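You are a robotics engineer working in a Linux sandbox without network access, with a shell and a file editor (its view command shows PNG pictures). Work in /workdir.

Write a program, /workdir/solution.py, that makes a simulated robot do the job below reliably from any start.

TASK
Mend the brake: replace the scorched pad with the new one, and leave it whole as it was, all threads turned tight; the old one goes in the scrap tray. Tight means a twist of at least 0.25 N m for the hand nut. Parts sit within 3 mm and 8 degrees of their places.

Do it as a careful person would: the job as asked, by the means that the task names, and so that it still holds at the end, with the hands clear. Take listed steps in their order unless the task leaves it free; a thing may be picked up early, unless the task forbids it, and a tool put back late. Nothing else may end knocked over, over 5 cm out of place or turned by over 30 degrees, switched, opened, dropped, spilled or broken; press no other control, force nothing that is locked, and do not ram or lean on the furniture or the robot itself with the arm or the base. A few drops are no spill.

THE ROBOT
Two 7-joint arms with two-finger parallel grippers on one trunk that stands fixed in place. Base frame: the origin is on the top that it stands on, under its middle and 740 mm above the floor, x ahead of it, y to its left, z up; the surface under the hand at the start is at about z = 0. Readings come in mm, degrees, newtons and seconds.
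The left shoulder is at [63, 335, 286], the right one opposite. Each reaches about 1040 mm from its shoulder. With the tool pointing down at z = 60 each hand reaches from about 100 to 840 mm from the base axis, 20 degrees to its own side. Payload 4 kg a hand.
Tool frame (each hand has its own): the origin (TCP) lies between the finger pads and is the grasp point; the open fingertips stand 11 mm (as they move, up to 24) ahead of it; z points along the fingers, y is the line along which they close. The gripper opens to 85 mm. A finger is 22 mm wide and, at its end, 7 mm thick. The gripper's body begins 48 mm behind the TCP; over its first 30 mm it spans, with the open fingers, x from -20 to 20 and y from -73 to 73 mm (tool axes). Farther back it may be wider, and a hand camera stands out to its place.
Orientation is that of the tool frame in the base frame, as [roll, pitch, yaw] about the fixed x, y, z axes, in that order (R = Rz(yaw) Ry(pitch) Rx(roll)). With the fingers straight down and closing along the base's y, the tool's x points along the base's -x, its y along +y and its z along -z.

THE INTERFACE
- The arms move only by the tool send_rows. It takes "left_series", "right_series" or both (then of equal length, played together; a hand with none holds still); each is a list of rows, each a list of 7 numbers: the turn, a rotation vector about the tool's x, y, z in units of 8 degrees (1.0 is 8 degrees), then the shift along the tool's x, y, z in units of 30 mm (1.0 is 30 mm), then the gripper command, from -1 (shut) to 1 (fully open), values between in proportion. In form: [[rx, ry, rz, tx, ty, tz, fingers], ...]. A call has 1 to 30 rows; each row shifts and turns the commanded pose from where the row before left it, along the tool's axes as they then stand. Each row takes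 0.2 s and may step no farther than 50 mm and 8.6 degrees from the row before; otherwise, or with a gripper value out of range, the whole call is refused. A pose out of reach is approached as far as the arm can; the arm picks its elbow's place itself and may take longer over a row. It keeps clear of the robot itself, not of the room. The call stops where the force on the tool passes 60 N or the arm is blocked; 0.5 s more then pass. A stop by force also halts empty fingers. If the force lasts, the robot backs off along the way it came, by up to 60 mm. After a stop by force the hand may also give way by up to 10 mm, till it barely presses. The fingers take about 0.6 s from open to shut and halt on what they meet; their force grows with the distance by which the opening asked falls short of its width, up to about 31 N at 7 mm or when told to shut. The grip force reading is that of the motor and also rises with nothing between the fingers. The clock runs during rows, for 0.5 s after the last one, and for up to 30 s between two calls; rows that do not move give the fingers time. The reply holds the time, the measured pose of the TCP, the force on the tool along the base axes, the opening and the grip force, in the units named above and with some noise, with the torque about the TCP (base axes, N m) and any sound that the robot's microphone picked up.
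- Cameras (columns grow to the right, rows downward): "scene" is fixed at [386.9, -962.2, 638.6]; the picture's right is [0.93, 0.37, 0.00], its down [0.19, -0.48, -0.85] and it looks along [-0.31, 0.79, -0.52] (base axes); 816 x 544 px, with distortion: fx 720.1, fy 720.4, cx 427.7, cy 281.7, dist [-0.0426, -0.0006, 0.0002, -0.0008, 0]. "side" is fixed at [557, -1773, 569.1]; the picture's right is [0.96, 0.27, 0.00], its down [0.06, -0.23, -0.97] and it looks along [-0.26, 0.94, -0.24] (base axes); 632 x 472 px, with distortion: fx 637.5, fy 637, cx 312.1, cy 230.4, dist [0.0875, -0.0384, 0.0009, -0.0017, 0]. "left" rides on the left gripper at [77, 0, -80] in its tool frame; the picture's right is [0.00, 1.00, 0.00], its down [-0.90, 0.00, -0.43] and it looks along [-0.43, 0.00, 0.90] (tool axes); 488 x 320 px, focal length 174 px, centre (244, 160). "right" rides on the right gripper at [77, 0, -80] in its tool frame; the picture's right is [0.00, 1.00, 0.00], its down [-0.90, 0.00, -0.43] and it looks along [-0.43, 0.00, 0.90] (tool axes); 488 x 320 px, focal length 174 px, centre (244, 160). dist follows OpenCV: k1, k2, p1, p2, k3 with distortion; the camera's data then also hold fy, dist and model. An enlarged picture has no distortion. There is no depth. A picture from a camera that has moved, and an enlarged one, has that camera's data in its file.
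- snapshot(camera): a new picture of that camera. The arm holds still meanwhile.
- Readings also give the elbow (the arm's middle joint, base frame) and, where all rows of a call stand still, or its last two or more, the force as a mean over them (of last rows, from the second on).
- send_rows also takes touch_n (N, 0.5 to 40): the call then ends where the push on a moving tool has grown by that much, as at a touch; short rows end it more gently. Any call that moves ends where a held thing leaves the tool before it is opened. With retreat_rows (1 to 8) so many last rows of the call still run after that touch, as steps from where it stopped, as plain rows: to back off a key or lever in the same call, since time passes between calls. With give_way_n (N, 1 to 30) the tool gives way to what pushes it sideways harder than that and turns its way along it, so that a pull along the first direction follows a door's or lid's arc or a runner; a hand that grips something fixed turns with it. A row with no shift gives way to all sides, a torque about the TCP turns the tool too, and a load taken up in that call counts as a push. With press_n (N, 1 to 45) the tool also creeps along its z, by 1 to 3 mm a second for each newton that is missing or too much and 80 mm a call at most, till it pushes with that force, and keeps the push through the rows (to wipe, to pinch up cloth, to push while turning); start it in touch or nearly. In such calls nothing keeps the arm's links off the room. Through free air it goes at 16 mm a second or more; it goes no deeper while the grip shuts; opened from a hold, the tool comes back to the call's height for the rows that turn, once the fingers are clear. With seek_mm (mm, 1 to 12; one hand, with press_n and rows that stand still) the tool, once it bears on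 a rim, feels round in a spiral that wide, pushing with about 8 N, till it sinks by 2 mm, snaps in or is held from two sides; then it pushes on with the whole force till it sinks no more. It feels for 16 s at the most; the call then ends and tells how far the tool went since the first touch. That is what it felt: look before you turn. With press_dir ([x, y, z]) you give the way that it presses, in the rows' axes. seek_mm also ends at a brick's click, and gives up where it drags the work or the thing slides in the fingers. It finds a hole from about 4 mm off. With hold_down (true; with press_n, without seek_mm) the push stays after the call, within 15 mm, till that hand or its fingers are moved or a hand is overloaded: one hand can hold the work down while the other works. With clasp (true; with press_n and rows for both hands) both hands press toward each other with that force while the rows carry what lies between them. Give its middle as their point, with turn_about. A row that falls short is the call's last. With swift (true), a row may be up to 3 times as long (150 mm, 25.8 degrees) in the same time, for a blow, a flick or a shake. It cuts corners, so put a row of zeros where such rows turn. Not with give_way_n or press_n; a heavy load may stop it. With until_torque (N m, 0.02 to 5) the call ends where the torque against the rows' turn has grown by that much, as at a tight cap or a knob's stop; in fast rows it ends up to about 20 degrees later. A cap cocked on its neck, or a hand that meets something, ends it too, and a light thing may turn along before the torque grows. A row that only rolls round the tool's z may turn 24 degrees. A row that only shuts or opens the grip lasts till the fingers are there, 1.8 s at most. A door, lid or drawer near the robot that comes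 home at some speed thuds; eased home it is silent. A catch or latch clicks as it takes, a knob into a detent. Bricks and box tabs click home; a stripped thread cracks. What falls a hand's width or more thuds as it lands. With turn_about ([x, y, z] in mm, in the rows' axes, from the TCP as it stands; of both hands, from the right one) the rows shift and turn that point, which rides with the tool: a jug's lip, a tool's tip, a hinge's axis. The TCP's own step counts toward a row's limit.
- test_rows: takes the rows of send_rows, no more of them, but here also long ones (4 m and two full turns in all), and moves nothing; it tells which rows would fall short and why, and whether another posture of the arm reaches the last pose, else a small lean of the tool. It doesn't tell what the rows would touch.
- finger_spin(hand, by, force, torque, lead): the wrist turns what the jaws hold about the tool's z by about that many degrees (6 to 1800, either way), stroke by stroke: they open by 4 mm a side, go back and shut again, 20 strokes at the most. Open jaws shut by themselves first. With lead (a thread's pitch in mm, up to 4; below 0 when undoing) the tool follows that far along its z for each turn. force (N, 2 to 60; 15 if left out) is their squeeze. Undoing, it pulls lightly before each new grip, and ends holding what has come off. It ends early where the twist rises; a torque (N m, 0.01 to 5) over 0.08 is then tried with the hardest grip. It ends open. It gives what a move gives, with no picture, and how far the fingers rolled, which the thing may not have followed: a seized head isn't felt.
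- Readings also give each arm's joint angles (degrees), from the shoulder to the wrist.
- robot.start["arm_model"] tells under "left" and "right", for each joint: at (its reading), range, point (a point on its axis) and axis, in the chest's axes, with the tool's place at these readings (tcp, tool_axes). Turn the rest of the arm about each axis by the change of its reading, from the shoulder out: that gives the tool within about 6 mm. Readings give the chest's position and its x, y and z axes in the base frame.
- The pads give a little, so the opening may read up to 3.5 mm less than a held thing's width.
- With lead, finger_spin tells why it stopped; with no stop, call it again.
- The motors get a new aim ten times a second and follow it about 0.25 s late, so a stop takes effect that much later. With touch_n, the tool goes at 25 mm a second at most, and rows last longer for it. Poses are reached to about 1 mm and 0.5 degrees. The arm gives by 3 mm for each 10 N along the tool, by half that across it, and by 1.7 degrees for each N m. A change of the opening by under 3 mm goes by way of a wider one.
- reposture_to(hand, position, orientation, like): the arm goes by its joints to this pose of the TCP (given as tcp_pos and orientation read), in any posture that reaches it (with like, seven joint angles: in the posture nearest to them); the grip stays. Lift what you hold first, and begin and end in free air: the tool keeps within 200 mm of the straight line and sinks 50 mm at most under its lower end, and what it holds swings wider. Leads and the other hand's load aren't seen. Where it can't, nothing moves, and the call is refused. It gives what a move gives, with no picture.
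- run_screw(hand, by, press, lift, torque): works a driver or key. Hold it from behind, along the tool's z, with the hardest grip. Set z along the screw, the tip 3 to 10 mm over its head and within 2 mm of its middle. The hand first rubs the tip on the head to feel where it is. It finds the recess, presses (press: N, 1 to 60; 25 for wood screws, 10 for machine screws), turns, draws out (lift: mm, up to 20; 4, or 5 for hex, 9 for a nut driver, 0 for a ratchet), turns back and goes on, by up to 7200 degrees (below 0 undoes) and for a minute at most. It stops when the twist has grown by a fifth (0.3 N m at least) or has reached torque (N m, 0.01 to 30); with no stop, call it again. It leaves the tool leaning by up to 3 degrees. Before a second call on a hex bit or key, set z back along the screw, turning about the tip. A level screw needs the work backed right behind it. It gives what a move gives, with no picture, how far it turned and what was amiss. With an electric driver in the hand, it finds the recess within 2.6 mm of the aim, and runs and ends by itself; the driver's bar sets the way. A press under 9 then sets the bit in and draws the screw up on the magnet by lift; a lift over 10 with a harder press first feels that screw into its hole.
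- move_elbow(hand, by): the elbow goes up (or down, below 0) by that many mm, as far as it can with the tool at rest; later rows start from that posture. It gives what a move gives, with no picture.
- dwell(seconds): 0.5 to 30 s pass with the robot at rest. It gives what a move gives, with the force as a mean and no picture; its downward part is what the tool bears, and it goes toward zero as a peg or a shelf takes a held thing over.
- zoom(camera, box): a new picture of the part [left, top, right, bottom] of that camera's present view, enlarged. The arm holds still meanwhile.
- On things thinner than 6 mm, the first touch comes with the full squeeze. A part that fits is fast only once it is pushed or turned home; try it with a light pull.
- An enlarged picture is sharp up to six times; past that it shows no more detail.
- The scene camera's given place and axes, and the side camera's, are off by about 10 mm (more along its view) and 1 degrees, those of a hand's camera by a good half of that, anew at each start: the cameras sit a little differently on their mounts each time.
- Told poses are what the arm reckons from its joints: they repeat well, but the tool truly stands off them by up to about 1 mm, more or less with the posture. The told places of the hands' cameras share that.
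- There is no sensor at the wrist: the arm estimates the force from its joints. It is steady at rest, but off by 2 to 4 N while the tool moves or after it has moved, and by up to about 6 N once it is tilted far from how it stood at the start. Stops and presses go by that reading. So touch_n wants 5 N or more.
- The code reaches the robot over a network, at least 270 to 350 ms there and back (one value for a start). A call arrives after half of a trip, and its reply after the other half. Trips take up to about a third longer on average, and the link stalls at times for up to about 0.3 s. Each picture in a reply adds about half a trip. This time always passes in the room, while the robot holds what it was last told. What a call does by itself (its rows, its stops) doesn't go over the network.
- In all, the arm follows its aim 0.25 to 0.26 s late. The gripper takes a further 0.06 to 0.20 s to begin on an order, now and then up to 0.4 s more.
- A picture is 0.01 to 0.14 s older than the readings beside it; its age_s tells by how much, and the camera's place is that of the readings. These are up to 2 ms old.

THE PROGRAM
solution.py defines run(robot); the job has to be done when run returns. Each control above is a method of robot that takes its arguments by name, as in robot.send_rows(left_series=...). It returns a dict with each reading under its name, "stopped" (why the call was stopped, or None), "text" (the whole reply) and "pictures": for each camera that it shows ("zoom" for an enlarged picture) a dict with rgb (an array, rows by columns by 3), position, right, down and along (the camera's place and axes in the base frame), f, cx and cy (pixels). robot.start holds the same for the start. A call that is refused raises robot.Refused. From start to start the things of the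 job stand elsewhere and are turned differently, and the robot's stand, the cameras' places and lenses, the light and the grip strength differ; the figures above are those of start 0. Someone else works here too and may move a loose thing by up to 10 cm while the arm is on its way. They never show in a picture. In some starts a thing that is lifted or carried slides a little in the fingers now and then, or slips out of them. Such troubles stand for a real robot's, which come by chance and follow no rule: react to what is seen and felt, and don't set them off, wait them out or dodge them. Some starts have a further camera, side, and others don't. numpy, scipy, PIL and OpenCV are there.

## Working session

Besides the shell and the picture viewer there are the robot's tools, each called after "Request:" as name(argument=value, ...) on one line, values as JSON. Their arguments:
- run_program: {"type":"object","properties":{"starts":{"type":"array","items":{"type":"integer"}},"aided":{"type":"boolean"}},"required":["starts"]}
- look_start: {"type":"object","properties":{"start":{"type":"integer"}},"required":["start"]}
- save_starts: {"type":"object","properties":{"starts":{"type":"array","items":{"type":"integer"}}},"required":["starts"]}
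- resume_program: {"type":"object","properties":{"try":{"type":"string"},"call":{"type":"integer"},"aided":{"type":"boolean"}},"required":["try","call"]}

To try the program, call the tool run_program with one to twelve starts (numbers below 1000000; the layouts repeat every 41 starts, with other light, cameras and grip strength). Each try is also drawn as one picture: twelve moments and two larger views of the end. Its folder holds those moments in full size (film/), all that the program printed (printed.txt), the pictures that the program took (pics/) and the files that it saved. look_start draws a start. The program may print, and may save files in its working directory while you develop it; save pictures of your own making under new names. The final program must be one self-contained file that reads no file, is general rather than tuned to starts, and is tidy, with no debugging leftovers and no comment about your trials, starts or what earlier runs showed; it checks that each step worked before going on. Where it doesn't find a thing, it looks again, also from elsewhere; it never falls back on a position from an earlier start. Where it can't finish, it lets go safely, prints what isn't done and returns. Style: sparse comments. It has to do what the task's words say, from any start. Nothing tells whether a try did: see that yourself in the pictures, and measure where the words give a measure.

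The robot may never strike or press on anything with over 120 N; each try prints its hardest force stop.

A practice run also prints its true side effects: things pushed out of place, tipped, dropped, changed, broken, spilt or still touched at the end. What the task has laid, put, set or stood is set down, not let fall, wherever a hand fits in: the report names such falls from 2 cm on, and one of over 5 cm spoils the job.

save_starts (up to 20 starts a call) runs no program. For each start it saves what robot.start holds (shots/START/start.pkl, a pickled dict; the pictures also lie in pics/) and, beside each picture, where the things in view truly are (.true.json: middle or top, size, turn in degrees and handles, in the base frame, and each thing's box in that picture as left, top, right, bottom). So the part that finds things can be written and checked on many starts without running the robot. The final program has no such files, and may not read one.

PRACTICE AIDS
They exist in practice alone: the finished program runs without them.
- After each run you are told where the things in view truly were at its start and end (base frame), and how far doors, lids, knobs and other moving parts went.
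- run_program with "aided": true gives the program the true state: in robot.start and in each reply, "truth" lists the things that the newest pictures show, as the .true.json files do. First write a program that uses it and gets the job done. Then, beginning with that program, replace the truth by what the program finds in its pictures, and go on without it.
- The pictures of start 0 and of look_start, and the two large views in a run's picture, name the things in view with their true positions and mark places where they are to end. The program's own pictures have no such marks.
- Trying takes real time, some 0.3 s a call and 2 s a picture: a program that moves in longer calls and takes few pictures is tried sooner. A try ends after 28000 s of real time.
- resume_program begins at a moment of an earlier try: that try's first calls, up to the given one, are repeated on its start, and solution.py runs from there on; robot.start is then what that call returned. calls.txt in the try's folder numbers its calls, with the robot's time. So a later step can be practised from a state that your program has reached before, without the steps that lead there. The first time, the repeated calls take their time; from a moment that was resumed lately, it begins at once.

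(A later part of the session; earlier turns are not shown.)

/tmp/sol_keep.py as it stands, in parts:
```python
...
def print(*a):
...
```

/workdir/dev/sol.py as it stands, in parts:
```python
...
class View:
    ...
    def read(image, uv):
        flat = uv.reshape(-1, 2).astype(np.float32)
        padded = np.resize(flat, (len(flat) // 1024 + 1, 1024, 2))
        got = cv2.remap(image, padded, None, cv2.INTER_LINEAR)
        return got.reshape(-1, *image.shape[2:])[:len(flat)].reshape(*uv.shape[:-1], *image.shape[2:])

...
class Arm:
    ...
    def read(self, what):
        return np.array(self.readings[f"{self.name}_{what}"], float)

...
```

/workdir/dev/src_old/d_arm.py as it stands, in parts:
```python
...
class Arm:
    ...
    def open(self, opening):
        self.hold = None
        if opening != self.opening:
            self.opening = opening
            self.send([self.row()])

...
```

Request:
run_program(starts=[200,201,202,203,204,205,206,207,208,209,210,211], aided=true)

```text
start 200: the program ran to its end; ended at 610 s after 266 calls; force stops 0; side effects: none; picture: runs/031_start200/film.png
truly, at the start (base frame, mm): new pad middle [427.0, -533.0, 10.0], turned -164.0 degrees; pad middle [243.0, -314.0, 32.0], turned -45.0 degrees; pressure plate middle [212.0, -283.0, 52.0], turned -45.0 degrees; brake spring middle [212.0, -283.0, 73.0], turned -45.0 degrees; thrust collar middle [212.0, -283.0, 88.0], turned -45.0 degrees; hand nut middle [212.0, -283.0, 102.0], turned -45.0 degrees; scorched pad middle [201.0, -325.0, 32.0], turned -45.0 degrees; scrap tray top [375.0, -349.0, 4.0], turned 48.0 degrees; leaflet middle [437.0, -77.0, 133.0], turned -42.0 degrees; scrap tray middle [375.0, -349.0, 15.0], turned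 48.0 degrees
truly, at the end (base frame, mm): new pad middle [200.0, -325.0, 32.0], turned -159.0 degrees; pad middle [244.0, -314.0, 32.0], turned -45.0 degrees; pressure plate middle [212.0, -283.0, 52.0], turned 72.0 degrees; brake spring middle [213.0, -283.0, 73.0], turned -50.0 degrees; thrust collar middle [212.0, -283.0, 88.0], turned -31.0 degrees; hand nut middle [212.0, -283.0, 102.0], turned 11.0 degrees; scorched pad middle [376.0, -349.0, 14.0], turned -4.0 degrees; scrap tray top [375.0, -349.0, 4.0], turned 48.0 degrees; scrap tray middle [375.0, -349.0, 15.0], turned 48.0 degrees; leaflet middle [437.0, -77.0, 133.0], turned -42.0 degrees
[266] The brake is mended.

start 201: the program ran to its end; ended at 629 s after 269 calls; force stops 0; side effects: none; picture: runs/031_start201/film.png
truly, at the start (base frame, mm): new pad middle [197.0, -452.0, 10.0], turned -92.0 degrees; pad middle [243.0, -314.0, 32.0], turned -45.0 degrees; pad middle [170.0, -294.0, 32.0], turned -45.0 degrees; pressure plate middle [212.0, -283.0, 52.0], turned -45.0 degrees; brake spring middle [212.0, -283.0, 73.0], turned -45.0 degrees; thrust collar middle [212.0, -283.0, 88.0], turned -45.0 degrees; hand nut middle [212.0, -283.0, 102.0], turned -45.0 degrees; scorched pad middle [201.0, -325.0, 32.0], turned -45.0 degrees; scrap tray top [372.0, -393.0, 4.0], turned 129.0 degrees; leaflet middle [406.0, -69.0, 133.0], turned -56.0 degrees; scrap tray middle [372.0, -393.0, 15.0], turned 129.0 degrees
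truly, at the end (base frame, mm): new pad middle [200.0, -326.0, 32.0], turned -44.0 degrees; pad middle [243.0, -314.0, 32.0], turned -45.0 degrees; pad middle [170.0, -295.0, 32.0], turned -45.0 degrees; pressure plate middle [212.0, -283.0, 52.0], turned -15.0 degrees; brake spring middle [212.0, -283.0, 73.0], turned -46.0 degrees; thrust collar middle [212.0, -283.0, 88.0], turned -47.0 degrees; hand nut middle [212.0, -283.0, 102.0], turned 0.0 degrees; scorched pad middle [372.0, -392.0, 14.0], turned -33.0 degrees; scrap tray top [372.0, -393.0, 4.0], turned 129.0 degrees; scrap tray middle [372.0, -393.0, 15.0], turned 129.0 degrees; leaflet middle [406.0, -69.0, 133.0], turned -56.0 degrees
[269] The brake is mended.

start 202: the program ran to its end; ended at 552 s after 254 calls; force stops 0; side effects: none; picture: runs/031_start202/film.png
truly, at the start (base frame, mm): new pad middle [450.0, -406.0, 10.0], turned -30.0 degrees; pad middle [243.0, -314.0, 32.0], turned -45.0 degrees; pad middle [170.0, -294.0, 32.0], turned -45.0 degrees; pressure plate middle [212.0, -283.0, 52.0], turned -45.0 degrees; brake spring middle [212.0, -283.0, 73.0], turned -45.0 degrees; thrust collar middle [212.0, -283.0, 88.0], turned -45.0 degrees; hand nut middle [212.0, -283.0, 102.0], turned -45.0 degrees; scorched pad middle [201.0, -325.0, 32.0], turned -45.0 degrees; scrap tray top [373.0, -489.0, 4.0], turned -117.0 degrees; leaflet middle [507.0, -120.0, 133.0], turned -53.0 degrees; scrap tray middle [373.0, -489.0, 15.0], turned -117.0 degrees
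truly, at the end (base frame, mm): new pad middle [200.0, -326.0, 32.0], turned -56.0 degrees; pad middle [243.0, -314.0, 32.0], turned -45.0 degrees; pad middle [170.0, -294.0, 32.0], turned -45.0 degrees; pressure plate middle [212.0, -283.0, 52.0], turned 108.0 degrees; brake spring middle [212.0, -282.0, 73.0], turned -30.0 degrees; thrust collar middle [212.0, -283.0, 88.0], turned -45.0 degrees; hand nut middle [212.0, -283.0, 102.0], turned 4.0 degrees; scorched pad middle [370.0, -486.0, 14.0], turned 0.0 degrees; scrap tray top [373.0, -489.0, 4.0], turned -117.0 degrees; leaflet middle [507.0, -120.0, 133.0], turned -53.0 degrees; scrap tray middle [373.0, -489.0, 15.0], turned -117.0 degrees
[254] The brake is mended.

start 203: the program ran to its end; ended at 563 s after 259 calls; force stops 0; side effects: none; picture: runs/031_start203/film.png
truly, at the start (base frame, mm): new pad middle [155.0, -29.0, 10.0], turned -119.0 degrees; pad middle [50.0, -106.0, 32.0], turned 90.0 degrees; pad middle [50.0, -194.0, 32.0], turned 90.0 degrees; pad middle [88.0, -172.0, 32.0], turned 90.0 degrees; pressure plate middle [50.0, -150.0, 52.0], turned 90.0 degrees; brake spring middle [50.0, -150.0, 73.0], turned 90.0 degrees; thrust collar middle [50.0, -150.0, 88.0], turned 90.0 degrees; hand nut middle [50.0, -150.0, 102.0], turned 90.0 degrees; scorched pad middle [88.0, -128.0, 32.0], turned 90.0 degrees; scrap tray top [155.0, 98.0, 4.0], turned -39.0 degrees
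truly, at the end (base frame, mm): new pad middle [88.0, -128.0, 32.0], turned 155.0 degrees; pad middle [50.0, -106.0, 32.0], turned 90.0 degrees; pad middle [50.0, -194.0, 32.0], turned 90.0 degrees; pad middle [88.0, -172.0, 32.0], turned 90.0 degrees; pressure plate middle [50.0, -150.0, 52.0], turned 165.0 degrees; brake spring middle [51.0, -150.0, 73.0], turned -159.0 degrees; thrust collar middle [50.0, -150.0, 88.0], turned 92.0 degrees; hand nut middle [50.0, -150.0, 102.0], turned 139.0 degrees; scorched pad middle [150.0, 90.0, 14.0], turned 116.0 degrees; scrap tray top [155.0, 98.0, 4.0], turned -39.0 degrees; scrap tray middle [155.0, 98.0, 15.0], turned -39.0 degrees; leaflet middle [-182.0, -12.0, 133.0], turned 91.0 degrees
[173] Setback: the brake spring slipped out of the fingers.
[259] The brake is mended.

start 204: the program ran to its end; ended at 543 s after 245 calls; force stops 0; side effects: none; picture: runs/031_start204/film.png
truly, at the start (base frame, mm): new pad middle [339.0, -259.0, 10.0], turned 134.0 degrees; pad middle [173.0, -243.0, 32.0], turned -45.0 degrees; pad middle [110.0, -181.0, 32.0], turned -45.0 degrees; pad middle [99.0, -224.0, 32.0], turned -45.0 degrees; pressure plate middle [141.0, -212.0, 52.0], turned -45.0 degrees; brake spring middle [141.0, -212.0, 73.0], turned -45.0 degrees; thrust collar middle [141.0, -212.0, 88.0], turned -45.0 degrees; hand nut middle [141.0, -212.0, 102.0], turned -45.0 degrees; scorched pad middle [130.0, -255.0, 32.0], turned -45.0 degrees; scrap tray top [264.0, -490.0, 4.0], turned 48.0 degrees; scrap tray middle [264.0, -490.0, 15.0], turned 48.0 degrees; leaflet middle [240.0, 41.0, 133.0], turned -45.0 degrees
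truly, at the end (base frame, mm): new pad middle [130.0, -255.0, 32.0], turned -141.0 degrees; pad middle [173.0, -243.0, 32.0], turned -45.0 degrees; pad middle [110.0, -181.0, 32.0], turned -45.0 degrees; pad middle [99.0, -223.0, 32.0], turned -45.0 degrees; pressure plate middle [141.0, -212.0, 52.0], turned -60.0 degrees; brake spring middle [141.0, -213.0, 73.0], turned -45.0 degrees; thrust collar middle [141.0, -212.0, 88.0], turned -45.0 degrees; hand nut middle [141.0, -212.0, 102.0], turned 9.0 degrees; scorched pad middle [269.0, -493.0, 14.0], turned -174.0 degrees; scrap tray top [264.0, -490.0, 4.0], turned 48.0 degrees; scrap tray middle [264.0, -490.0, 15.0], turned 48.0 degrees; leaflet middle [240.0, 41.0, 133.0], turned -45.0 degrees
[245] The brake is mended.

start 205: the program ran to its end; ended at 629 s after 271 calls; force stops 0; side effects: none; picture: runs/031_start205/film.png
truly, at the start (base frame, mm): new pad middle [150.0, -355.0, 10.0], turned 147.0 degrees; pad middle [137.0, -208.0, 32.0], turned -45.0 degrees; pad middle [149.0, -165.0, 32.0], turned -45.0 degrees; pressure plate middle [106.0, -177.0, 52.0], turned -45.0 degrees; brake spring middle [106.0, -177.0, 73.0], turned -45.0 degrees; thrust collar middle [106.0, -177.0, 88.0], turned -45.0 degrees; hand nut middle [106.0, -177.0, 102.0], turned -45.0 degrees; scorched pad middle [95.0, -219.0, 32.0], turned -45.0 degrees; scrap tray top [259.0, -286.0, 4.0], turned -175.0 degrees; leaflet middle [323.0, -2.0, 133.0], turned -39.0 degrees; scrap tray middle [259.0, -286.0, 15.0], turned -175.0 degrees
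truly, at the end (base frame, mm): new pad middle [95.0, -220.0, 32.0], turned -126.0 degrees; pad middle [137.0, -208.0, 32.0], turned -45.0 degrees; pad middle [149.0, -166.0, 32.0], turned -45.0 degrees; pressure plate middle [106.0, -177.0, 52.0], turned -134.0 degrees; brake spring middle [106.0, -177.0, 73.0], turned -16.0 degrees; thrust collar middle [106.0, -177.0, 88.0], turned -45.0 degrees; hand nut middle [106.0, -177.0, 102.0], turned 58.0 degrees; scorched pad middle [261.0, -287.0, 14.0], turned -41.0 degrees; scrap tray top [259.0, -286.0, 4.0], turned -175.0 degrees; scrap tray middle [259.0, -286.0, 15.0], turned -175.0 degrees; leaflet middle [323.0, -2.0, 133.0], turned -39.0 degrees
[212] Setback: the hand nut is not where it should be.
[271] The brake is mended.

start 206: the program ran to its end; ended at 625 s after 268 calls; force stops 0; side effects: none; picture: runs/031_start206/film.png
truly, at the start (base frame, mm): new pad middle [446.0, -549.0, 10.0], turned -177.0 degrees; pad middle [243.0, -314.0, 32.0], turned -45.0 degrees; pad middle [255.0, -272.0, 32.0], turned -45.0 degrees; pressure plate middle [212.0, -283.0, 52.0], turned -45.0 degrees; brake spring middle [212.0, -283.0, 73.0], turned -45.0 degrees; thrust collar middle [212.0, -283.0, 88.0], turned -45.0 degrees; hand nut middle [212.0, -283.0, 102.0], turned -45.0 degrees; scorched pad middle [201.0, -325.0, 32.0], turned -45.0 degrees; scrap tray top [343.0, -363.0, 4.0], turned 52.0 degrees; leaflet middle [412.0, -86.0, 133.0], turned -30.0 degrees; scrap tray middle [343.0, -363.0, 15.0], turned 52.0 degrees
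truly, at the end (base frame, mm): new pad middle [200.0, -326.0, 32.0], turned -143.0 degrees; pad middle [243.0, -314.0, 32.0], turned -45.0 degrees; pad middle [255.0, -272.0, 32.0], turned -45.0 degrees; pressure plate middle [212.0, -283.0, 52.0], turned 44.0 degrees; brake spring middle [213.0, -283.0, 73.0], turned -45.0 degrees; thrust collar middle [212.0, -283.0, 88.0], turned 69.0 degrees; hand nut middle [212.0, -283.0, 102.0], turned 15.0 degrees; scorched pad middle [342.0, -366.0, 14.0], turned -18.0 degrees; scrap tray top [343.0, -363.0, 4.0], turned 52.0 degrees; leaflet middle [412.0, -86.0, 133.0], turned -30.0 degrees; scrap tray middle [343.0, -363.0, 15.0], turned 52.0 degrees
[268] The brake is mended.

start 207: the program ran to its end; ended at 537 s after 237 calls; force stops 0; side effects: none; picture: runs/031_start207/film.png
truly, at the start (base frame, mm): new pad middle [183.0, -79.0, 10.0], turned -158.0 degrees; pad middle [150.0, 6.0, 32.0], turned -90.0 degrees; pad middle [188.0, 72.0, 32.0], turned -90.0 degrees; pad middle [150.0, 94.0, 32.0], turned -90.0 degrees; pressure plate middle [150.0, 50.0, 52.0], turned -90.0 degrees; brake spring middle [150.0, 50.0, 73.0], turned -90.0 degrees; thrust collar middle [150.0, 50.0, 88.0], turned -90.0 degrees; hand nut middle [150.0, 50.0, 102.0], turned -90.0 degrees; scorched pad middle [112.0, 28.0, 32.0], turned -90.0 degrees; scrap tray top [210.0, -250.0, 4.0], turned -90.0 degrees; leaflet middle [476.0, -12.0, 133.0], turned -102.0 degrees; scrap tray middle [210.0, -250.0, 15.0], turned -90.0 degrees
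truly, at the end (base frame, mm): new pad middle [112.0, 28.0, 32.0], turned 168.0 degrees; pad middle [150.0, 6.0, 32.0], turned -90.0 degrees; pad middle [188.0, 28.0, 32.0], turned -90.0 degrees; pad middle [188.0, 72.0, 32.0], turned -90.0 degrees; pad middle [150.0, 94.0, 32.0], turned -90.0 degrees; pressure plate middle [150.0, 50.0, 52.0], turned 30.0 degrees; brake spring middle [149.0, 50.0, 73.0], turned -90.0 degrees; thrust collar middle [150.0, 50.0, 88.0], turned -88.0 degrees; hand nut middle [150.0, 50.0, 102.0], turned -46.0 degrees; scorched pad middle [209.0, -248.0, 14.0], turned -103.0 degrees; scrap tray top [210.0, -250.0, 4.0], turned -90.0 degrees; scrap tray middle [210.0, -250.0, 15.0], turned -90.0 degrees; leaflet middle [476.0, -12.0, 133.0], turned -102.0 degrees
[237] The brake is mended.

start 208: the program ran to its end; ended at 528 s after 237 calls; force stops 0; side effects: none; picture: runs/031_start208/film.png
truly, at the start (base frame, mm): new pad middle [188.0, -91.0, 10.0], turned 75.0 degrees; pad middle [50.0, -106.0, 32.0], turned 90.0 degrees; pad middle [88.0, -172.0, 32.0], turned 90.0 degrees; pressure plate middle [50.0, -150.0, 52.0], turned 90.0 degrees; brake spring middle [50.0, -150.0, 73.0], turned 90.0 degrees; thrust collar middle [50.0, -150.0, 88.0], turned 90.0 degrees; hand nut middle [50.0, -150.0, 102.0], turned 90.0 degrees; scorched pad middle [88.0, -128.0, 32.0], turned 90.0 degrees; scrap tray top [167.0, 112.0, 4.0], turned 65.0 degrees
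truly, at the end (base frame, mm): new pad middle [88.0, -128.0, 32.0], turned -26.0 degrees; pad middle [50.0, -106.0, 32.0], turned 90.0 degrees; pad middle [88.0, -172.0, 32.0], turned 90.0 degrees; pressure plate middle [50.0, -150.0, 52.0], turned 147.0 degrees; brake spring middle [50.0, -150.0, 73.0], turned 103.0 degrees; thrust collar middle [50.0, -150.0, 88.0], turned 93.0 degrees; hand nut middle [50.0, -150.0, 102.0], turned 144.0 degrees; scorched pad middle [173.0, 102.0, 14.0], turned -154.0 degrees; scrap tray top [167.0, 112.0, 4.0], turned 65.0 degrees; scrap tray middle [167.0, 112.0, 15.0], turned 65.0 degrees; leaflet middle [-207.0, -55.0, 133.0], turned 76.0 degrees
[237] The brake is mended.

start 209: the program ran to its end; ended at 594 s after 251 calls; force stops 0; side effects: none; picture: runs/031_start209/film.png
truly, at the start (base frame, mm): new pad middle [368.0, -346.0, 10.0], turned 86.0 degrees; pad middle [243.0, -314.0, 32.0], turned -45.0 degrees; pad middle [255.0, -272.0, 32.0], turned -45.0 degrees; pressure plate middle [212.0, -283.0, 52.0], turned -45.0 degrees; brake spring middle [212.0, -283.0, 73.0], turned -45.0 degrees; thrust collar middle [212.0, -283.0, 88.0], turned -45.0 degrees; hand nut middle [212.0, -283.0, 102.0], turned -45.0 degrees; scorched pad middle [201.0, -325.0, 32.0], turned -45.0 degrees; scrap tray top [467.0, -453.0, 4.0], turned -45.0 degrees; leaflet middle [381.0, -88.0, 133.0], turned -29.0 degrees; scrap tray middle [467.0, -453.0, 15.0], turned -45.0 degrees
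truly, at the end (base frame, mm): new pad middle [201.0, -326.0, 32.0], turned 59.0 degrees; pad middle [243.0, -314.0, 32.0], turned -45.0 degrees; pad middle [255.0, -272.0, 32.0], turned -45.0 degrees; pressure plate middle [212.0, -283.0, 52.0], turned -15.0 degrees; brake spring middle [212.0, -283.0, 73.0], turned -46.0 degrees; thrust collar middle [212.0, -283.0, 88.0], turned -31.0 degrees; hand nut middle [212.0, -283.0, 102.0], turned 8.0 degrees; scorched pad middle [469.0, -457.0, 14.0], turned -4.0 degrees; scrap tray top [467.0, -453.0, 4.0], turned -45.0 degrees; leaflet middle [381.0, -88.0, 133.0], turned -29.0 degrees; scrap tray middle [467.0, -453.0, 15.0], turned -45.0 degrees
[251] The brake is mended.

start 210: the program ran to its end; ended at 743 s after 312 calls; force stops 0; side effects: none; picture: runs/031_start210/film.png
truly, at the start (base frame, mm): new pad middle [270.0, -402.0, 10.0], turned 105.0 degrees; pad middle [243.0, -314.0, 32.0], turned -45.0 degrees; pad middle [255.0, -272.0, 32.0], turned -45.0 degrees; pressure plate middle [212.0, -283.0, 52.0], turned -45.0 degrees; brake spring middle [212.0, -283.0, 73.0], turned -45.0 degrees; thrust collar middle [212.0, -283.0, 88.0], turned -45.0 degrees; hand nut middle [212.0, -283.0, 102.0], turned -45.0 degrees; scorched pad middle [201.0, -325.0, 32.0], turned -45.0 degrees; scrap tray top [370.0, -511.0, 4.0], turned 14.0 degrees; leaflet middle [340.0, -122.0, 133.0], turned -36.0 degrees; scrap tray middle [370.0, -511.0, 15.0], turned 14.0 degrees
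truly, at the end (base frame, mm): new pad middle [201.0, -326.0, 32.0], turned 64.0 degrees; pad middle [243.0, -314.0, 32.0], turned -45.0 degrees; pad middle [254.0, -272.0, 32.0], turned -45.0 degrees; pressure plate middle [212.0, -283.0, 52.0], turned -14.0 degrees; brake spring middle [212.0, -282.0, 73.0], turned -59.0 degrees; thrust collar middle [212.0, -282.0, 88.0], turned -44.0 degrees; hand nut middle [212.0, -283.0, 102.0], turned 17.0 degrees; scorched pad middle [363.0, -506.0, 14.0], turned -18.0 degrees; scrap tray top [370.0, -511.0, 4.0], turned 14.0 degrees; leaflet middle [340.0, -122.0, 133.0], turned -36.0 degrees; scrap tray middle [370.0, -511.0, 15.0], turned 14.0 degrees
[80] Setback: the hand nut slipped out of the fingers.
[191] Setback: the brake spring does not go into its place.
[195] Setback: the brake spring does not come to rest there.
[229] Setback: the hand nut is out of reach.
[312] The brake is mended.

start 211: the program ran to its end; ended at 614 s after 263 calls; force stops 0; side effects: none; picture: runs/031_start211/film.png
truly, at the start (base frame, mm): new pad middle [275.0, -480.0, 10.0], turned 177.0 degrees; pad middle [243.0, -314.0, 32.0], turned -45.0 degrees; pad middle [170.0, -294.0, 32.0], turned -45.0 degrees; pressure plate middle [212.0, -283.0, 52.0], turned -45.0 degrees; brake spring middle [212.0, -283.0, 73.0], turned -45.0 degrees; thrust collar middle [212.0, -283.0, 88.0], turned -45.0 degrees; hand nut middle [212.0, -283.0, 102.0], turned -45.0 degrees; scorched pad middle [201.0, -325.0, 32.0], turned -45.0 degrees; scrap tray top [467.0, -453.0, 4.0], turned -45.0 degrees; leaflet middle [358.0, -115.0, 133.0], turned -43.0 degrees; scrap tray middle [467.0, -453.0, 15.0], turned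 -45.0 degrees
truly, at the end (base frame, mm): new pad middle [200.0, -326.0, 32.0], turned -134.0 degrees; pad middle [243.0, -314.0, 32.0], turned -45.0 degrees; pad middle [255.0, -272.0, 32.0], turned -45.0 degrees; pad middle [170.0, -294.0, 32.0], turned -45.0 degrees; pressure plate middle [212.0, -283.0, 52.0], turned 62.0 degrees; brake spring middle [213.0, -283.0, 73.0], turned -45.0 degrees; thrust collar middle [212.0, -283.0, 88.0], turned -43.0 degrees; hand nut middle [212.0, -283.0, 102.0], turned 17.0 degrees; scorched pad middle [471.0, -457.0, 14.0], turned -3.0 degrees; scrap tray top [467.0, -453.0, 4.0], turned -45.0 degrees; leaflet middle [358.0, -115.0, 133.0], turned -43.0 degrees; scrap tray middle [467.0, -453.0, 15.0], turned -45.0 degrees
[136] Setback: the new pad is not where it should be.
[263] The brake is mended.
```

```bash
cd /workdir && dev/L 031_start210 180 201 190; dev/L 031_start210 226 246 190; grep MOVED runs/031_start210/log.txt
```

```text
[180 401] send l 11 [351.8, -314.8, 65.4] [179.9 -0.3 -60.2] F [-1.3, -0.8, 1.7] w 50.50 
[181 401] shifted brake spring [ 351.8 -313.6 10. ] 12.00 -> [ 351.5 -313.4 10. ] tilt 0/0 met 0.62 1.00 true ([351.0, -314.0, 10.0], 0, -45.0)
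[182 403] send l 1 [351.7, -313.4, 64.9] [179.9 -0.3 -60.1] F [-1.2, -1.1, 1.1] w 50.50 
[183 406] send l 10 {'touch_n': 8.0} [352.0, -314.0, 27.2] [179.9 -0.3 -60.1] F [0.1, -1.0, 0.9] w 50.50 
[183 406] felt 26.64 0.56 None None
[184 407] send l 1 [352.0, -313.9, 26.9] [179.9 -0.3 -60.1] F [0.0, -0.7, 0.5] w 34.80 
[184 407] HOLD left brake spring [-0.8 0. 16.9] 0.00 34.80
[185 410] send l 8 {'touch_n': 22} [351.7, -313.6, 64.8] [179.9 -0.3 -60.1] F [-1.6, 0.2, -0.6] w 34.80 
[187 414] send l 11 [212.5, -282.8, 145.1] [-179.8 -0.1 -60.6] F [-1.3, -1.3, 1.0] w 34.80 
[188 418] send l 16 {'touch_n': 9} [212.9, -283.5, 102.6] [-179.9 -0.1 -60.1] F [-1.3, -0.1, 1.4] w 34.80 ["stopped in row 14 (left hand): touch
[188 418] felt 83.90 18.70 brake spring [ 212.5 -282.8 85.7]
[189 424] send l 3 {'press_n': 8, 'seek_mm': 7} [212.2, -282.2, 102.6] [179.9 -1.7 -60.1] F [-0.7, -1.3, 1.2] w 34.80 ['the left tool went since the first touch: [-0.8, 1.6, 0.0]', 'stopped 
[190 426] send l 5 {'touch_n': 9} [212.5, -282.3, 102.6] [179.9 -1.7 -60.1] F [-0.8, -1.5, 1.0] w 34.80 ["stopped in row 3 (left hand): touch
[190 426] felt 83.90 18.70 brake spring [ 212.3 -282.1 85.7]
[191 427] send l 3 [212.6, -281.9, 145.7] [179.9 -1.7 -60.1] F [-1.0, -1.8, -0.5] w 34.80 
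[191 427] PRINT Setback: the brake spring does not go into its place.
[193 432] send l 14 [83.1, -193.6, 65.5] [-180. 0.3 -29.9] F [-0.3, -0.5, 0.5] w 33.50 
[194 435] send l 14 {'touch_n': 7} [83.8, -193.3, 40.0] [-180. 0.3 -29.9] F [-1.4, -1.0, 2.3] w 33.50 ["stopped in row 9 (left hand): touch
[194 435] felt 12.90 27.10 brake spring [ 83. -192.9 23.1]
[195 436] send l 2 [83.5, -192.4, 65.0] [-179.9 0.3 -30. ] F [-0.6, -1.4, -0.5] w 33.50 
[195 436] PRINT Setback: the brake spring does not come to rest there.
[197 439] send l 2 [73.1, -122.6, 65.8] [179.9 0.2 -30. ] F [0.8, -1.1, 0.1] w 33.50 
[198 441] send l 14 {'touch_n': 7} [73.1, -123.3, 40.0] [-179.9 0.3 -29.9] F [-0.6, -0.3, 1.7] w 33.50 ["stopped in row 9 (left hand): touch
[198 441] felt 12.90 27.10 brake spring [ 72.3 -122.8 23.1]
[199 443] send l 1 [73.0, -123.4, 39.9] [-179.9 0.3 -29.9] F [-0.7, -0.6, 1.0] w 50.50 
[200 444] send l 2 [73.5, -123.4, 65.1] [-180. 0.2 -29.9] F [-1.6, -0.8, 0.1] w 50.50 
[201 444] shifted brake spring [ 72.3 -122.8 10. ] 20 -> [ 72.1 -122.3 10. ] tilt 0/0 met 0.62 1.00 true ([72.0, -123.0, 10.0], 0, -28.0)
[226 492] send l 11 {'touch_n': 9} [212.4, -283.1, 107.4] [ 179.9 0.2 -104.9] F [-1.2, 0.1, 1.2] w 39.70 ["stopped in row 11 (left hand): touch
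[226 492] felt 101.50 5.90 thrust collar [ 212.4 -282.8 87.9]
[227 494] send l 1 [212.5, -283.1, 107.4] [ 179.9 0.2 -104.9] F [-1.0, -0.2, 0.6] w 54.00 
[228 495] send l 3 [212.7, -283.8, 143.4] [ 179.9 0.1 -104.9] F [-1.2, -0.2, 0.0] w 54.00 
[229 495] shifted thrust collar [ 212.6 -282.9 88. ] 12.00 -> [ 213.1 -282.2 88. ] tilt 0/0 met 0.64 1.00 true ([212.0, -282.0, 88.0], 0, -44.0)
[229 495] STEP tighten
[229 495] PRINT Setback: the hand nut is out of reach.
[231 502] send l 18 [394.0, -30.2, 300.3] [179.9 -0.1 -90.2] F [-1.4, -0.5, 0.4] w 54.00 
[232 502] vote 1 [array([354., 12.]), array([288., 42.])]
[234 506] send l 11 [313.2, 132.1, 190.1] [-179.9 0.4 -30. ] F [-0.3, -1.3, 0.9] w 53.70 
[237 512] send l 17 [274.2, 131.4, 189.9] [-179.9 0. -150.1] F [-1.7, -0.7, -0.3] w 54.00 
[238 512] tumbled hand nut 7897 -> 4 [353.9 10.2 9.7] tilt 0/0 [353.4 8.7 10.8] tilt 0/0 met 0.47 0.76 0.41 0.92 0.54 0.81 0.51 0.84 true ([354.0, 11.0, 9.0], 0, -30.0)
[240 528] send l 14 [59.7, 9.3, 305.7] [179.8 -0.1 162.5] F [-1.2, -0.5, 1.4] w 54.00 
[242 535] send r 30 [499.4, -194.9, 306.7] [-179.7 0.1 -122.6] F [-0.2, -0.2, -0.1] w 57.20 
[243 542] send r 30 [357.3, 13.9, 202.8] [179.6 18.3 60. ] F [0.4, 0.6, 1.3] w 57.20 
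[244 544] send r 4 [357.4, 14.0, 65.0] [179.7 18.3 60. ] F [0.2, -0.6, -0.1] w 57.20 
[245 544] shifted hand nut [353.9 10.2 9. ] 12.00 -> [352.8 10.5 9. ] tilt 0/0 met 0.50 0.92 true ([354.0, 11.0, 9.0], 0, -30.0)
[246 545] send r 1 [356.6, 14.6, 66.0] [179.6 18. 59.9] F [0.6, -0.2, -0.9] w 57.20 
```

```bash
cd /workdir && cat src/[a-y]_*.py > /tmp/final.py && awk 'length>120 {print FILENAME": "FNR": "length}' src/[a-y]_*.py; python - <<'E'
import ast,re,collections
s=open('/tmp/final.py').read(); t=ast.parse(s)
names=collections.Counter(re.findall(r'[A-Za-z_]\w*',s))
for n in ast.walk(t):
    if isinstance(n,(ast.FunctionDef,ast.ClassDef)) and names[n.name]<2: print('unused',n.name)
    if isinstance(n,ast.Name) and isinstance(n.ctx,ast.Store) and names[n.id]<2: print('unused var',n.id,n.lineno)
    if isinstance(n,ast.FunctionDef):
        body=ast.get_source_segment(s,n); c=collections.Counter(re.findall(r'[A-Za-z_]\w*',body))
        for a in n.args.args:
            if c[a.arg]<2 and a.arg!='self': print('unused arg',n.name,a.arg)
        for m in ast.walk(n):
            if isinstance(m,ast.Name) and isinstance(m.ctx,ast.Store) and c[m.id]<2 and m.id!='_': print('unused local',n.name,m.id)
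E
```

```text
src/d_arm.py: 33: 122
src/d_arm.py: 88: 126
src/d_arm.py: 220: 121
src/e_look.py: 85: 127
src/e_look.py: 101: 124
```

Request:
run_program(starts=[212,213,214,215,216,217,218,219,220,221,222,223], aided=true)

```text
start 212: the program ran to its end; ended at 586 s after 252 calls; force stops 0; side effects: none; picture: runs/032_start212/film.png
truly, at the start (base frame, mm): new pad middle [363.0, 327.0, 10.0], turned 89.0 degrees; pad middle [224.0, 240.0, 32.0], turned -135.0 degrees; pad middle [255.0, 271.0, 32.0], turned -135.0 degrees; pad middle [243.0, 314.0, 32.0], turned -135.0 degrees; pad middle [201.0, 325.0, 32.0], turned -135.0 degrees; pressure plate middle [212.0, 283.0, 52.0], turned -135.0 degrees; brake spring middle [212.0, 283.0, 73.0], turned -135.0 degrees; thrust collar middle [212.0, 283.0, 88.0], turned -135.0 degrees; hand nut middle [212.0, 283.0, 102.0], turned -135.0 degrees; scrap tray top [131.0, 120.0, 4.0], turned 85.0 degrees; leaflet middle [466.0, 93.0, 133.0], turned -148.0 degrees; scrap tray middle [131.0, 120.0, 15.0], turned 85.0 degrees
truly, at the end (base frame, mm): new pad middle [170.0, 294.0, 32.0], turned 168.0 degrees; pad middle [255.0, 271.0, 32.0], turned -135.0 degrees; pad middle [243.0, 314.0, 32.0], turned -135.0 degrees; pad middle [201.0, 325.0, 32.0], turned -135.0 degrees; pressure plate middle [212.0, 283.0, 52.0], turned -90.0 degrees; brake spring middle [212.0, 283.0, 73.0], turned -150.0 degrees; thrust collar middle [212.0, 283.0, 88.0], turned -135.0 degrees; hand nut middle [212.0, 283.0, 102.0], turned -88.0 degrees; scorched pad middle [132.0, 119.0, 14.0], turned -123.0 degrees; scrap tray top [131.0, 120.0, 4.0], turned 85.0 degrees; scrap tray middle [131.0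, 120.0, 15.0], turned 85.0 degrees; leaflet middle [466.0, 93.0, 133.0], turned -148.0 degrees
[125] Setback: the scorched pad slipped out of the fingers.
[252] The brake is mended.

start 213: the program ran to its end; ended at 605 s after 258 calls; force stops 0; side effects: none; picture: runs/032_start213/film.png
truly, at the start (base frame, mm): new pad middle [3.0, -109.0, 10.0], turned 116.0 degrees; pad middle [150.0, 6.0, 32.0], turned -90.0 degrees; pad middle [188.0, 72.0, 32.0], turned -90.0 degrees; pad middle [150.0, 94.0, 32.0], turned -90.0 degrees; pressure plate middle [150.0, 50.0, 52.0], turned -90.0 degrees; brake spring middle [150.0, 50.0, 73.0], turned -90.0 degrees; thrust collar middle [150.0, 50.0, 88.0], turned -90.0 degrees; hand nut middle [150.0, 50.0, 102.0], turned -90.0 degrees; scorched pad middle [112.0, 28.0, 32.0], turned -90.0 degrees; scrap tray top [113.0, -116.0, 4.0], turned -173.0 degrees; leaflet middle [490.0, 19.0, 133.0], turned -85.0 degrees; scrap tray middle [113.0, -116.0, 15.0], turned -173.0 degrees
truly, at the end (base frame, mm): new pad middle [112.0, 28.0, 32.0], turned -98.0 degrees; pad middle [150.0, 6.0, 32.0], turned -90.0 degrees; pad middle [188.0, 72.0, 32.0], turned -90.0 degrees; pad middle [150.0, 94.0, 32.0], turned -90.0 degrees; pressure plate middle [150.0, 50.0, 52.0], turned 30.0 degrees; brake spring middle [150.0, 50.0, 73.0], turned -87.0 degrees; thrust collar middle [150.0, 50.0, 88.0], turned -87.0 degrees; hand nut middle [150.0, 50.0, 102.0], turned -41.0 degrees; scorched pad middle [116.0, -112.0, 14.0], turned -42.0 degrees; scrap tray top [113.0, -116.0, 4.0], turned -173.0 degrees; scrap tray middle [113.0, -116.0, 15.0], turned -173.0 degrees; leaflet middle [490.0, 19.0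, 133.0], turned -85.0 degrees
[258] The brake is mended.

start 214: the program ran to its end; ended at 654 s after 295 calls; force stops 0; side effects: none; picture: runs/032_start214/film.png
truly, at the start (base frame, mm): new pad middle [316.0, -453.0, 10.0], turned -156.0 degrees; pad middle [243.0, -314.0, 32.0], turned -45.0 degrees; pad middle [255.0, -272.0, 32.0], turned -45.0 degrees; pressure plate middle [212.0, -283.0, 52.0], turned -45.0 degrees; brake spring middle [212.0, -283.0, 73.0], turned -45.0 degrees; thrust collar middle [212.0, -283.0, 88.0], turned -45.0 degrees; hand nut middle [212.0, -283.0, 102.0], turned -45.0 degrees; scorched pad middle [201.0, -325.0, 32.0], turned -45.0 degrees; scrap tray top [467.0, -453.0, 4.0], turned -45.0 degrees; leaflet middle [395.0, -35.0, 133.0], turned -29.0 degrees; scrap tray middle [467.0, -453.0, 15.0], turned -45.0 degrees
truly, at the end (base frame, mm): new pad middle [200.0, -325.0, 32.0], turned 180.0 degrees; pad middle [243.0, -314.0, 32.0], turned -45.0 degrees; pad middle [255.0, -272.0, 32.0], turned -45.0 degrees; pressure plate middle [212.0, -283.0, 52.0], turned 79.0 degrees; brake spring middle [212.0, -284.0, 73.0], turned -23.0 degrees; thrust collar middle [212.0, -283.0, 88.0], turned -43.0 degrees; hand nut middle [212.0, -283.0, 102.0], turned 2.0 degrees; scorched pad middle [463.0, -452.0, 14.0], turned 11.0 degrees; scrap tray top [467.0, -453.0, 4.0], turned -45.0 degrees; leaflet middle [395.0, -35.0, 133.0], turned -29.0 degrees; scrap tray middle [467.0, -453.0, 15.0], turned -45.0 degrees
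[187] Setback: the brake spring slipped out of the fingers.
[208] Setback: the left arm was stopped: stopped in row 23 (left hand): the arm was blocked (upper arm on something outside); the commanded pose is now the measured one.
[295] The brake is mended.

start 215: the program ran to its end; ended at 517 s after 237 calls; force stops 0; side effects: none; picture: runs/032_start215/film.png
truly, at the start (base frame, mm): new pad middle [30.0, -153.0, 10.0], turned 12.0 degrees; pad middle [188.0, -172.0, 32.0], turned -90.0 degrees; pad middle [150.0, -106.0, 32.0], turned -90.0 degrees; pad middle [112.0, -128.0, 32.0], turned -90.0 degrees; pressure plate middle [150.0, -150.0, 52.0], turned -90.0 degrees; brake spring middle [150.0, -150.0, 73.0], turned -90.0 degrees; thrust collar middle [150.0, -150.0, 88.0], turned -90.0 degrees; hand nut middle [150.0, -150.0, 102.0], turned -90.0 degrees; scrap tray top [210.0, -450.0, 4.0], turned -90.0 degrees; leaflet middle [405.0, -279.0, 133.0], turned -86.0 degrees; scrap tray middle [210.0, -450.0, 15.0], turned -90.0 degrees
truly, at the end (base frame, mm): new pad middle [111.0, -172.0, 32.0], turned 0.0 degrees; pad middle [188.0, -172.0, 32.0], turned -90.0 degrees; pad middle [150.0, -106.0, 32.0], turned -90.0 degrees; pad middle [112.0, -128.0, 32.0], turned -90.0 degrees; pressure plate middle [150.0, -150.0, 52.0], turned -45.0 degrees; brake spring middle [150.0, -151.0, 73.0], turned -90.0 degrees; thrust collar middle [150.0, -150.0, 88.0], turned -111.0 degrees; hand nut middle [150.0, -150.0, 102.0], turned -44.0 degrees; scorched pad middle [210.0, -446.0, 14.0], turned -33.0 degrees; scrap tray top [210.0, -450.0, 4.0], turned -90.0 degrees; scrap tray middle [210.0, -450.0, 15.0], turned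 -90.0 degrees; leaflet middle [405.0, -279.0, 133.0], turned -86.0 degrees
[237] The brake is mended.

start 216: the program ran to its end; ended at 572 s after 253 calls; force stops 0; side effects: none; picture: runs/032_start216/film.png
truly, at the start (base frame, mm): new pad middle [176.0, -457.0, 10.0], turned 138.0 degrees; pad middle [208.0, -279.0, 32.0], turned -45.0 degrees; pad middle [146.0, -216.0, 32.0], turned -45.0 degrees; pad middle [134.0, -259.0, 32.0], turned -45.0 degrees; pressure plate middle [177.0, -248.0, 52.0], turned -45.0 degrees; brake spring middle [177.0, -248.0, 73.0], turned -45.0 degrees; thrust collar middle [177.0, -248.0, 88.0], turned -45.0 degrees; hand nut middle [177.0, -248.0, 102.0], turned -45.0 degrees; scorched pad middle [165.0, -290.0, 32.0], turned -45.0 degrees; scrap tray top [308.0, -368.0, 4.0], turned 25.0 degrees; leaflet middle [421.0, -115.0, 133.0], turned -57.0 degrees; scrap tray middle [308.0, -368.0, 15.0], turned 25.0 degrees
truly, at the end (base frame, mm): new pad middle [165.0, -290.0, 32.0], turned 149.0 degrees; pad middle [208.0, -279.0, 32.0], turned -45.0 degrees; pad middle [146.0, -216.0, 32.0], turned -45.0 degrees; pad middle [134.0, -259.0, 32.0], turned -46.0 degrees; pressure plate middle [177.0, -248.0, 52.0], turned -175.0 degrees; brake spring middle [177.0, -248.0, 73.0], turned -40.0 degrees; thrust collar middle [177.0, -248.0, 88.0], turned -52.0 degrees; hand nut middle [177.0, -248.0, 102.0], turned 7.0 degrees; scorched pad middle [308.0, -370.0, 14.0], turned -26.0 degrees; scrap tray top [308.0, -368.0, 4.0], turned 25.0 degrees; scrap tray middle [308.0, -368.0, 15.0], turned 25.0 degrees; leaflet middle [421.0, -115.0, 133.0], turned -57.0 degrees
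[253] The brake is mended.

start 217: the program ran to its end; ended at 536 s after 240 calls; force stops 0; side effects: none; picture: runs/032_start217/film.png
truly, at the start (base frame, mm): new pad middle [227.0, 22.0, 10.0], turned -146.0 degrees; pad middle [150.0, 106.0, 32.0], turned -90.0 degrees; pad middle [150.0, 194.0, 32.0], turned -90.0 degrees; pad middle [112.0, 172.0, 32.0], turned -90.0 degrees; pressure plate middle [150.0, 150.0, 52.0], turned -90.0 degrees; brake spring middle [150.0, 150.0, 73.0], turned -90.0 degrees; thrust collar middle [150.0, 150.0, 88.0], turned -90.0 degrees; hand nut middle [150.0, 150.0, 102.0], turned -90.0 degrees; scorched pad middle [112.0, 128.0, 32.0], turned -90.0 degrees; scrap tray top [210.0, -150.0, 4.0], turned -90.0 degrees; leaflet middle [476.0, 195.0, 133.0], turned -77.0 degrees; scrap tray middle [210.0, -150.0, 15.0], turned -90.0 degrees
truly, at the end (base frame, mm): new pad middle [112.0, 128.0, 32.0], turned -127.0 degrees; pad middle [150.0, 106.0, 32.0], turned -90.0 degrees; pad middle [188.0, 128.0, 32.0], turned -90.0 degrees; pad middle [150.0, 194.0, 32.0], turned -90.0 degrees; pad middle [112.0, 172.0, 32.0], turned -90.0 degrees; pressure plate middle [150.0, 150.0, 52.0], turned 20.0 degrees; brake spring middle [150.0, 150.0, 73.0], turned -89.0 degrees; thrust collar middle [150.0, 150.0, 88.0], turned -88.0 degrees; hand nut middle [150.0, 150.0, 102.0], turned -40.0 degrees; scorched pad middle [209.0, -150.0, 14.0], turned -123.0 degrees; scrap tray top [210.0, -150.0, 4.0], turned -90.0 degrees; scrap tray middle [210.0, -150.0, 15.0], turned -90.0 degrees; leaflet middle [476.0, 195.0, 133.0], turned -77.0 degrees
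[240] The brake is mended.

start 218: the program ran to its end; ended at 609 s after 272 calls; force stops 0; side effects: none; picture: runs/032_start218/film.png
truly, at the start (base frame, mm): new pad middle [256.0, -526.0, 10.0], turned 86.0 degrees; pad middle [243.0, -314.0, 32.0], turned -45.0 degrees; pad middle [255.0, -271.0, 32.0], turned -45.0 degrees; pad middle [170.0, -294.0, 32.0], turned -45.0 degrees; pressure plate middle [212.0, -283.0, 52.0], turned -45.0 degrees; brake spring middle [212.0, -283.0, 73.0], turned -45.0 degrees; thrust collar middle [212.0, -283.0, 88.0], turned -45.0 degrees; hand nut middle [212.0, -283.0, 102.0], turned -45.0 degrees; scorched pad middle [201.0, -325.0, 32.0], turned -45.0 degrees; scrap tray top [467.0, -453.0, 4.0], turned -45.0 degrees; leaflet middle [389.0, -47.0, 133.0], turned -44.0 degrees; scrap tray middle [467.0, -453.0, 15.0], turned -45.0 degrees
truly, at the end (base frame, mm): new pad middle [201.0, -326.0, 32.0], turned 74.0 degrees; pad middle [243.0, -314.0, 32.0], turned -45.0 degrees; pad middle [255.0, -272.0, 32.0], turned -45.0 degrees; pad middle [170.0, -294.0, 32.0], turned -45.0 degrees; pressure plate middle [212.0, -283.0, 52.0], turned 57.0 degrees; brake spring middle [213.0, -283.0, 73.0], turned -46.0 degrees; thrust collar middle [212.0, -283.0, 88.0], turned -47.0 degrees; hand nut middle [212.0, -283.0, 102.0], turned 6.0 degrees; scorched pad middle [464.0, -452.0, 14.0], turned 12.0 degrees; scrap tray top [467.0, -453.0, 4.0], turned -45.0 degrees; leaflet middle [389.0, -47.0, 133.0], turned -44.0 degrees; scrap tray middle [467.0, -453.0, 15.0], turned -45.0 degrees
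[139] Setback: the new pad is not where it should be.
[272] The brake is mended.

start 219: the program ran to its end; ended at 581 s after 253 calls; force stops 0; side effects: none; picture: runs/032_start219/film.png
truly, at the start (base frame, mm): new pad middle [392.0, -369.0, 10.0], turned -156.0 degrees; pad middle [243.0, -314.0, 32.0], turned -45.0 degrees; pressure plate middle [212.0, -283.0, 52.0], turned -45.0 degrees; brake spring middle [212.0, -283.0, 73.0], turned -45.0 degrees; thrust collar middle [212.0, -283.0, 88.0], turned -45.0 degrees; hand nut middle [212.0, -283.0, 102.0], turned -45.0 degrees; scorched pad middle [201.0, -325.0, 32.0], turned -45.0 degrees; scrap tray top [225.0, -486.0, 4.0], turned -32.0 degrees; leaflet middle [435.0, -176.0, 133.0], turned -42.0 degrees; scrap tray middle [225.0, -486.0, 15.0], turned -32.0 degrees
truly, at the end (base frame, mm): new pad middle [200.0, -326.0, 32.0], turned -180.0 degrees; pad middle [243.0, -314.0, 32.0], turned -45.0 degrees; pressure plate middle [212.0, -283.0, 52.0], turned 0.0 degrees; brake spring middle [213.0, -283.0, 73.0], turned -51.0 degrees; thrust collar middle [212.0, -283.0, 88.0], turned -30.0 degrees; hand nut middle [212.0, -283.0, 102.0], turned -6.0 degrees; scorched pad middle [222.0, -485.0, 14.0], turned -34.0 degrees; scrap tray top [225.0, -486.0, 4.0], turned -32.0 degrees; scrap tray middle [225.0, -486.0, 15.0], turned -32.0 degrees; leaflet middle [435.0, -176.0, 133.0], turned -42.0 degrees
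[253] The brake is mended.

start 220: the program ran to its end; ended at 575 s after 259 calls; force stops 0; side effects: none; picture: runs/032_start220/film.png
truly, at the start (base frame, mm): new pad middle [275.0, -437.0, 10.0], turned -116.0 degrees; pad middle [172.0, -243.0, 32.0], turned -45.0 degrees; pad middle [184.0, -201.0, 32.0], turned -45.0 degrees; pressure plate middle [141.0, -212.0, 52.0], turned -45.0 degrees; brake spring middle [141.0, -212.0, 73.0], turned -45.0 degrees; thrust collar middle [141.0, -212.0, 88.0], turned -45.0 degrees; hand nut middle [141.0, -212.0, 102.0], turned -45.0 degrees; scorched pad middle [130.0, -255.0, 32.0], turned -45.0 degrees; scrap tray top [396.0, -382.0, 4.0], turned -45.0 degrees; leaflet middle [294.0, 62.0, 133.0], turned -43.0 degrees; scrap tray middle [396.0, -382.0, 15.0], turned -45.0 degrees
truly, at the end (base frame, mm): new pad middle [130.0, -255.0, 32.0], turned 15.0 degrees; pad middle [172.0, -243.0, 32.0], turned -45.0 degrees; pad middle [184.0, -201.0, 32.0], turned -45.0 degrees; pressure plate middle [142.0, -212.0, 52.0], turned -75.0 degrees; brake spring middle [142.0, -213.0, 73.0], turned -43.0 degrees; thrust collar middle [141.0, -212.0, 88.0], turned -36.0 degrees; hand nut middle [141.0, -212.0, 102.0], turned -1.0 degrees; scorched pad middle [396.0, -379.0, 14.0], turned -30.0 degrees; scrap tray top [396.0, -382.0, 4.0], turned -45.0 degrees; scrap tray middle [396.0, -382.0, 15.0], turned -45.0 degrees; leaflet middle [294.0, 62.0, 133.0], turned -43.0 degrees
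[107] Setback: the brake spring does not come to rest there.
[259] The brake is mended.

start 221: the program ran to its end; ended at 544 s after 244 calls; force stops 0; side effects: none; picture: runs/032_start221/film.png
truly, at the start (base frame, mm): new pad middle [118.0, 23.0, 10.0], turned 167.0 degrees; pad middle [150.0, 106.0, 32.0], turned -90.0 degrees; pad middle [188.0, 128.0, 32.0], turned -90.0 degrees; pad middle [188.0, 172.0, 32.0], turned -90.0 degrees; pad middle [112.0, 172.0, 32.0], turned -90.0 degrees; pressure plate middle [150.0, 150.0, 52.0], turned -90.0 degrees; brake spring middle [150.0, 150.0, 73.0], turned -90.0 degrees; thrust collar middle [150.0, 150.0, 88.0], turned -90.0 degrees; hand nut middle [150.0, 150.0, 102.0], turned -90.0 degrees; scrap tray top [210.0, -150.0, 4.0], turned -90.0 degrees; leaflet middle [499.0, 121.0, 133.0], turned -98.0 degrees; scrap tray middle [210.0, -150.0, 15.0], turned -90.0 degrees
truly, at the end (base frame, mm): new pad middle [112.0, 128.0, 32.0], turned 156.0 degrees; pad middle [150.0, 106.0, 32.0], turned -90.0 degrees; pad middle [188.0, 128.0, 32.0], turned -90.0 degrees; pad middle [150.0, 194.0, 32.0], turned -90.0 degrees; pad middle [112.0, 172.0, 32.0], turned -90.0 degrees; pressure plate middle [150.0, 150.0, 52.0], turned 3.0 degrees; brake spring middle [150.0, 150.0, 73.0], turned -106.0 degrees; thrust collar middle [150.0, 150.0, 88.0], turned -74.0 degrees; hand nut middle [150.0, 150.0, 102.0], turned -33.0 degrees; scorched pad middle [210.0, -149.0, 14.0], turned -124.0 degrees; scrap tray top [210.0, -150.0, 4.0], turned -90.0 degrees; scrap tray middle [210.0, -150.0, 15.0], turned -90.0 degrees; leaflet middle [499.0, 121.0, 133.0], turned -98.0 degrees
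[115] Setback: the pressure plate slipped out of the fingers.
[244] The brake is mended.

start 222: the program ran to its end; ended at 567 s after 258 calls; force stops 0; side effects: none; picture: runs/032_start222/film.png
truly, at the start (base frame, mm): new pad middle [234.0, -37.0, 10.0], turned 59.0 degrees; pad middle [100.0, -156.0, 32.0], turned 90.0 degrees; pad middle [138.0, -222.0, 32.0], turned 90.0 degrees; pressure plate middle [100.0, -200.0, 52.0], turned 90.0 degrees; brake spring middle [100.0, -200.0, 73.0], turned 90.0 degrees; thrust collar middle [100.0, -200.0, 88.0], turned 90.0 degrees; hand nut middle [100.0, -200.0, 102.0], turned 90.0 degrees; scorched pad middle [138.0, -178.0, 32.0], turned 90.0 degrees; scrap tray top [134.0, 35.0, 4.0], turned -103.0 degrees
truly, at the end (base frame, mm): new pad middle [138.0, -178.0, 32.0], turned 100.0 degrees; pad middle [100.0, -156.0, 32.0], turned 90.0 degrees; pad middle [138.0, -222.0, 32.0], turned 90.0 degrees; pressure plate middle [100.0, -200.0, 52.0], turned 42.0 degrees; brake spring middle [100.0, -200.0, 73.0], turned 90.0 degrees; thrust collar middle [99.0, -200.0, 88.0], turned 87.0 degrees; hand nut middle [100.0, -200.0, 102.0], turned 91.0 degrees; scorched pad middle [138.0, 37.0, 14.0], turned 49.0 degrees; scrap tray top [134.0, 35.0, 4.0], turned -103.0 degrees; scrap tray middle [134.0, 35.0, 15.0], turned -103.0 degrees; leaflet middle [-140.0, -295.0, 133.0], turned 85.0 degrees
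[258] The brake is mended.

start 223: the program ran to its end; ended at 642 s after 288 calls; force stops 0; side effects: none; picture: runs/032_start223/film.png
truly, at the start (base frame, mm): new pad middle [229.0, -540.0, 10.0], turned -142.0 degrees; pad middle [243.0, -314.0, 32.0], turned -45.0 degrees; pad middle [255.0, -271.0, 32.0], turned -45.0 degrees; pressure plate middle [212.0, -283.0, 52.0], turned -45.0 degrees; brake spring middle [212.0, -283.0, 73.0], turned -45.0 degrees; thrust collar middle [212.0, -283.0, 88.0], turned -45.0 degrees; hand nut middle [212.0, -283.0, 102.0], turned -45.0 degrees; scorched pad middle [201.0, -325.0, 32.0], turned -45.0 degrees; scrap tray top [381.0, -381.0, 4.0], turned 155.0 degrees; leaflet middle [527.0, -160.0, 133.0], turned -36.0 degrees; scrap tray middle [381.0, -381.0, 15.0], turned 155.0 degrees
truly, at the end (base frame, mm): new pad middle [200.0, -325.0, 32.0], turned -108.0 degrees; pad middle [243.0, -314.0, 32.0], turned -45.0 degrees; pad middle [255.0, -271.0, 32.0], turned -45.0 degrees; pressure plate middle [212.0, -283.0, 52.0], turned -7.0 degrees; brake spring middle [212.0, -282.0, 73.0], turned -45.0 degrees; thrust collar middle [212.0, -283.0, 88.0], turned -66.0 degrees; hand nut middle [212.0, -283.0, 102.0], turned 16.0 degrees; scorched pad middle [379.0, -376.0, 14.0], turned -34.0 degrees; scrap tray top [381.0, -381.0, 4.0], turned 155.0 degrees; scrap tray middle [381.0, -381.0, 15.0], turned 155.0 degrees; leaflet middle [527.0, -160.0, 133.0], turned -36.0 degrees
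[96] Setback: the thrust collar slipped out of the fingers.
[188] Setback: the pressure plate slipped out of the fingers.
[288] The brake is mended.
```

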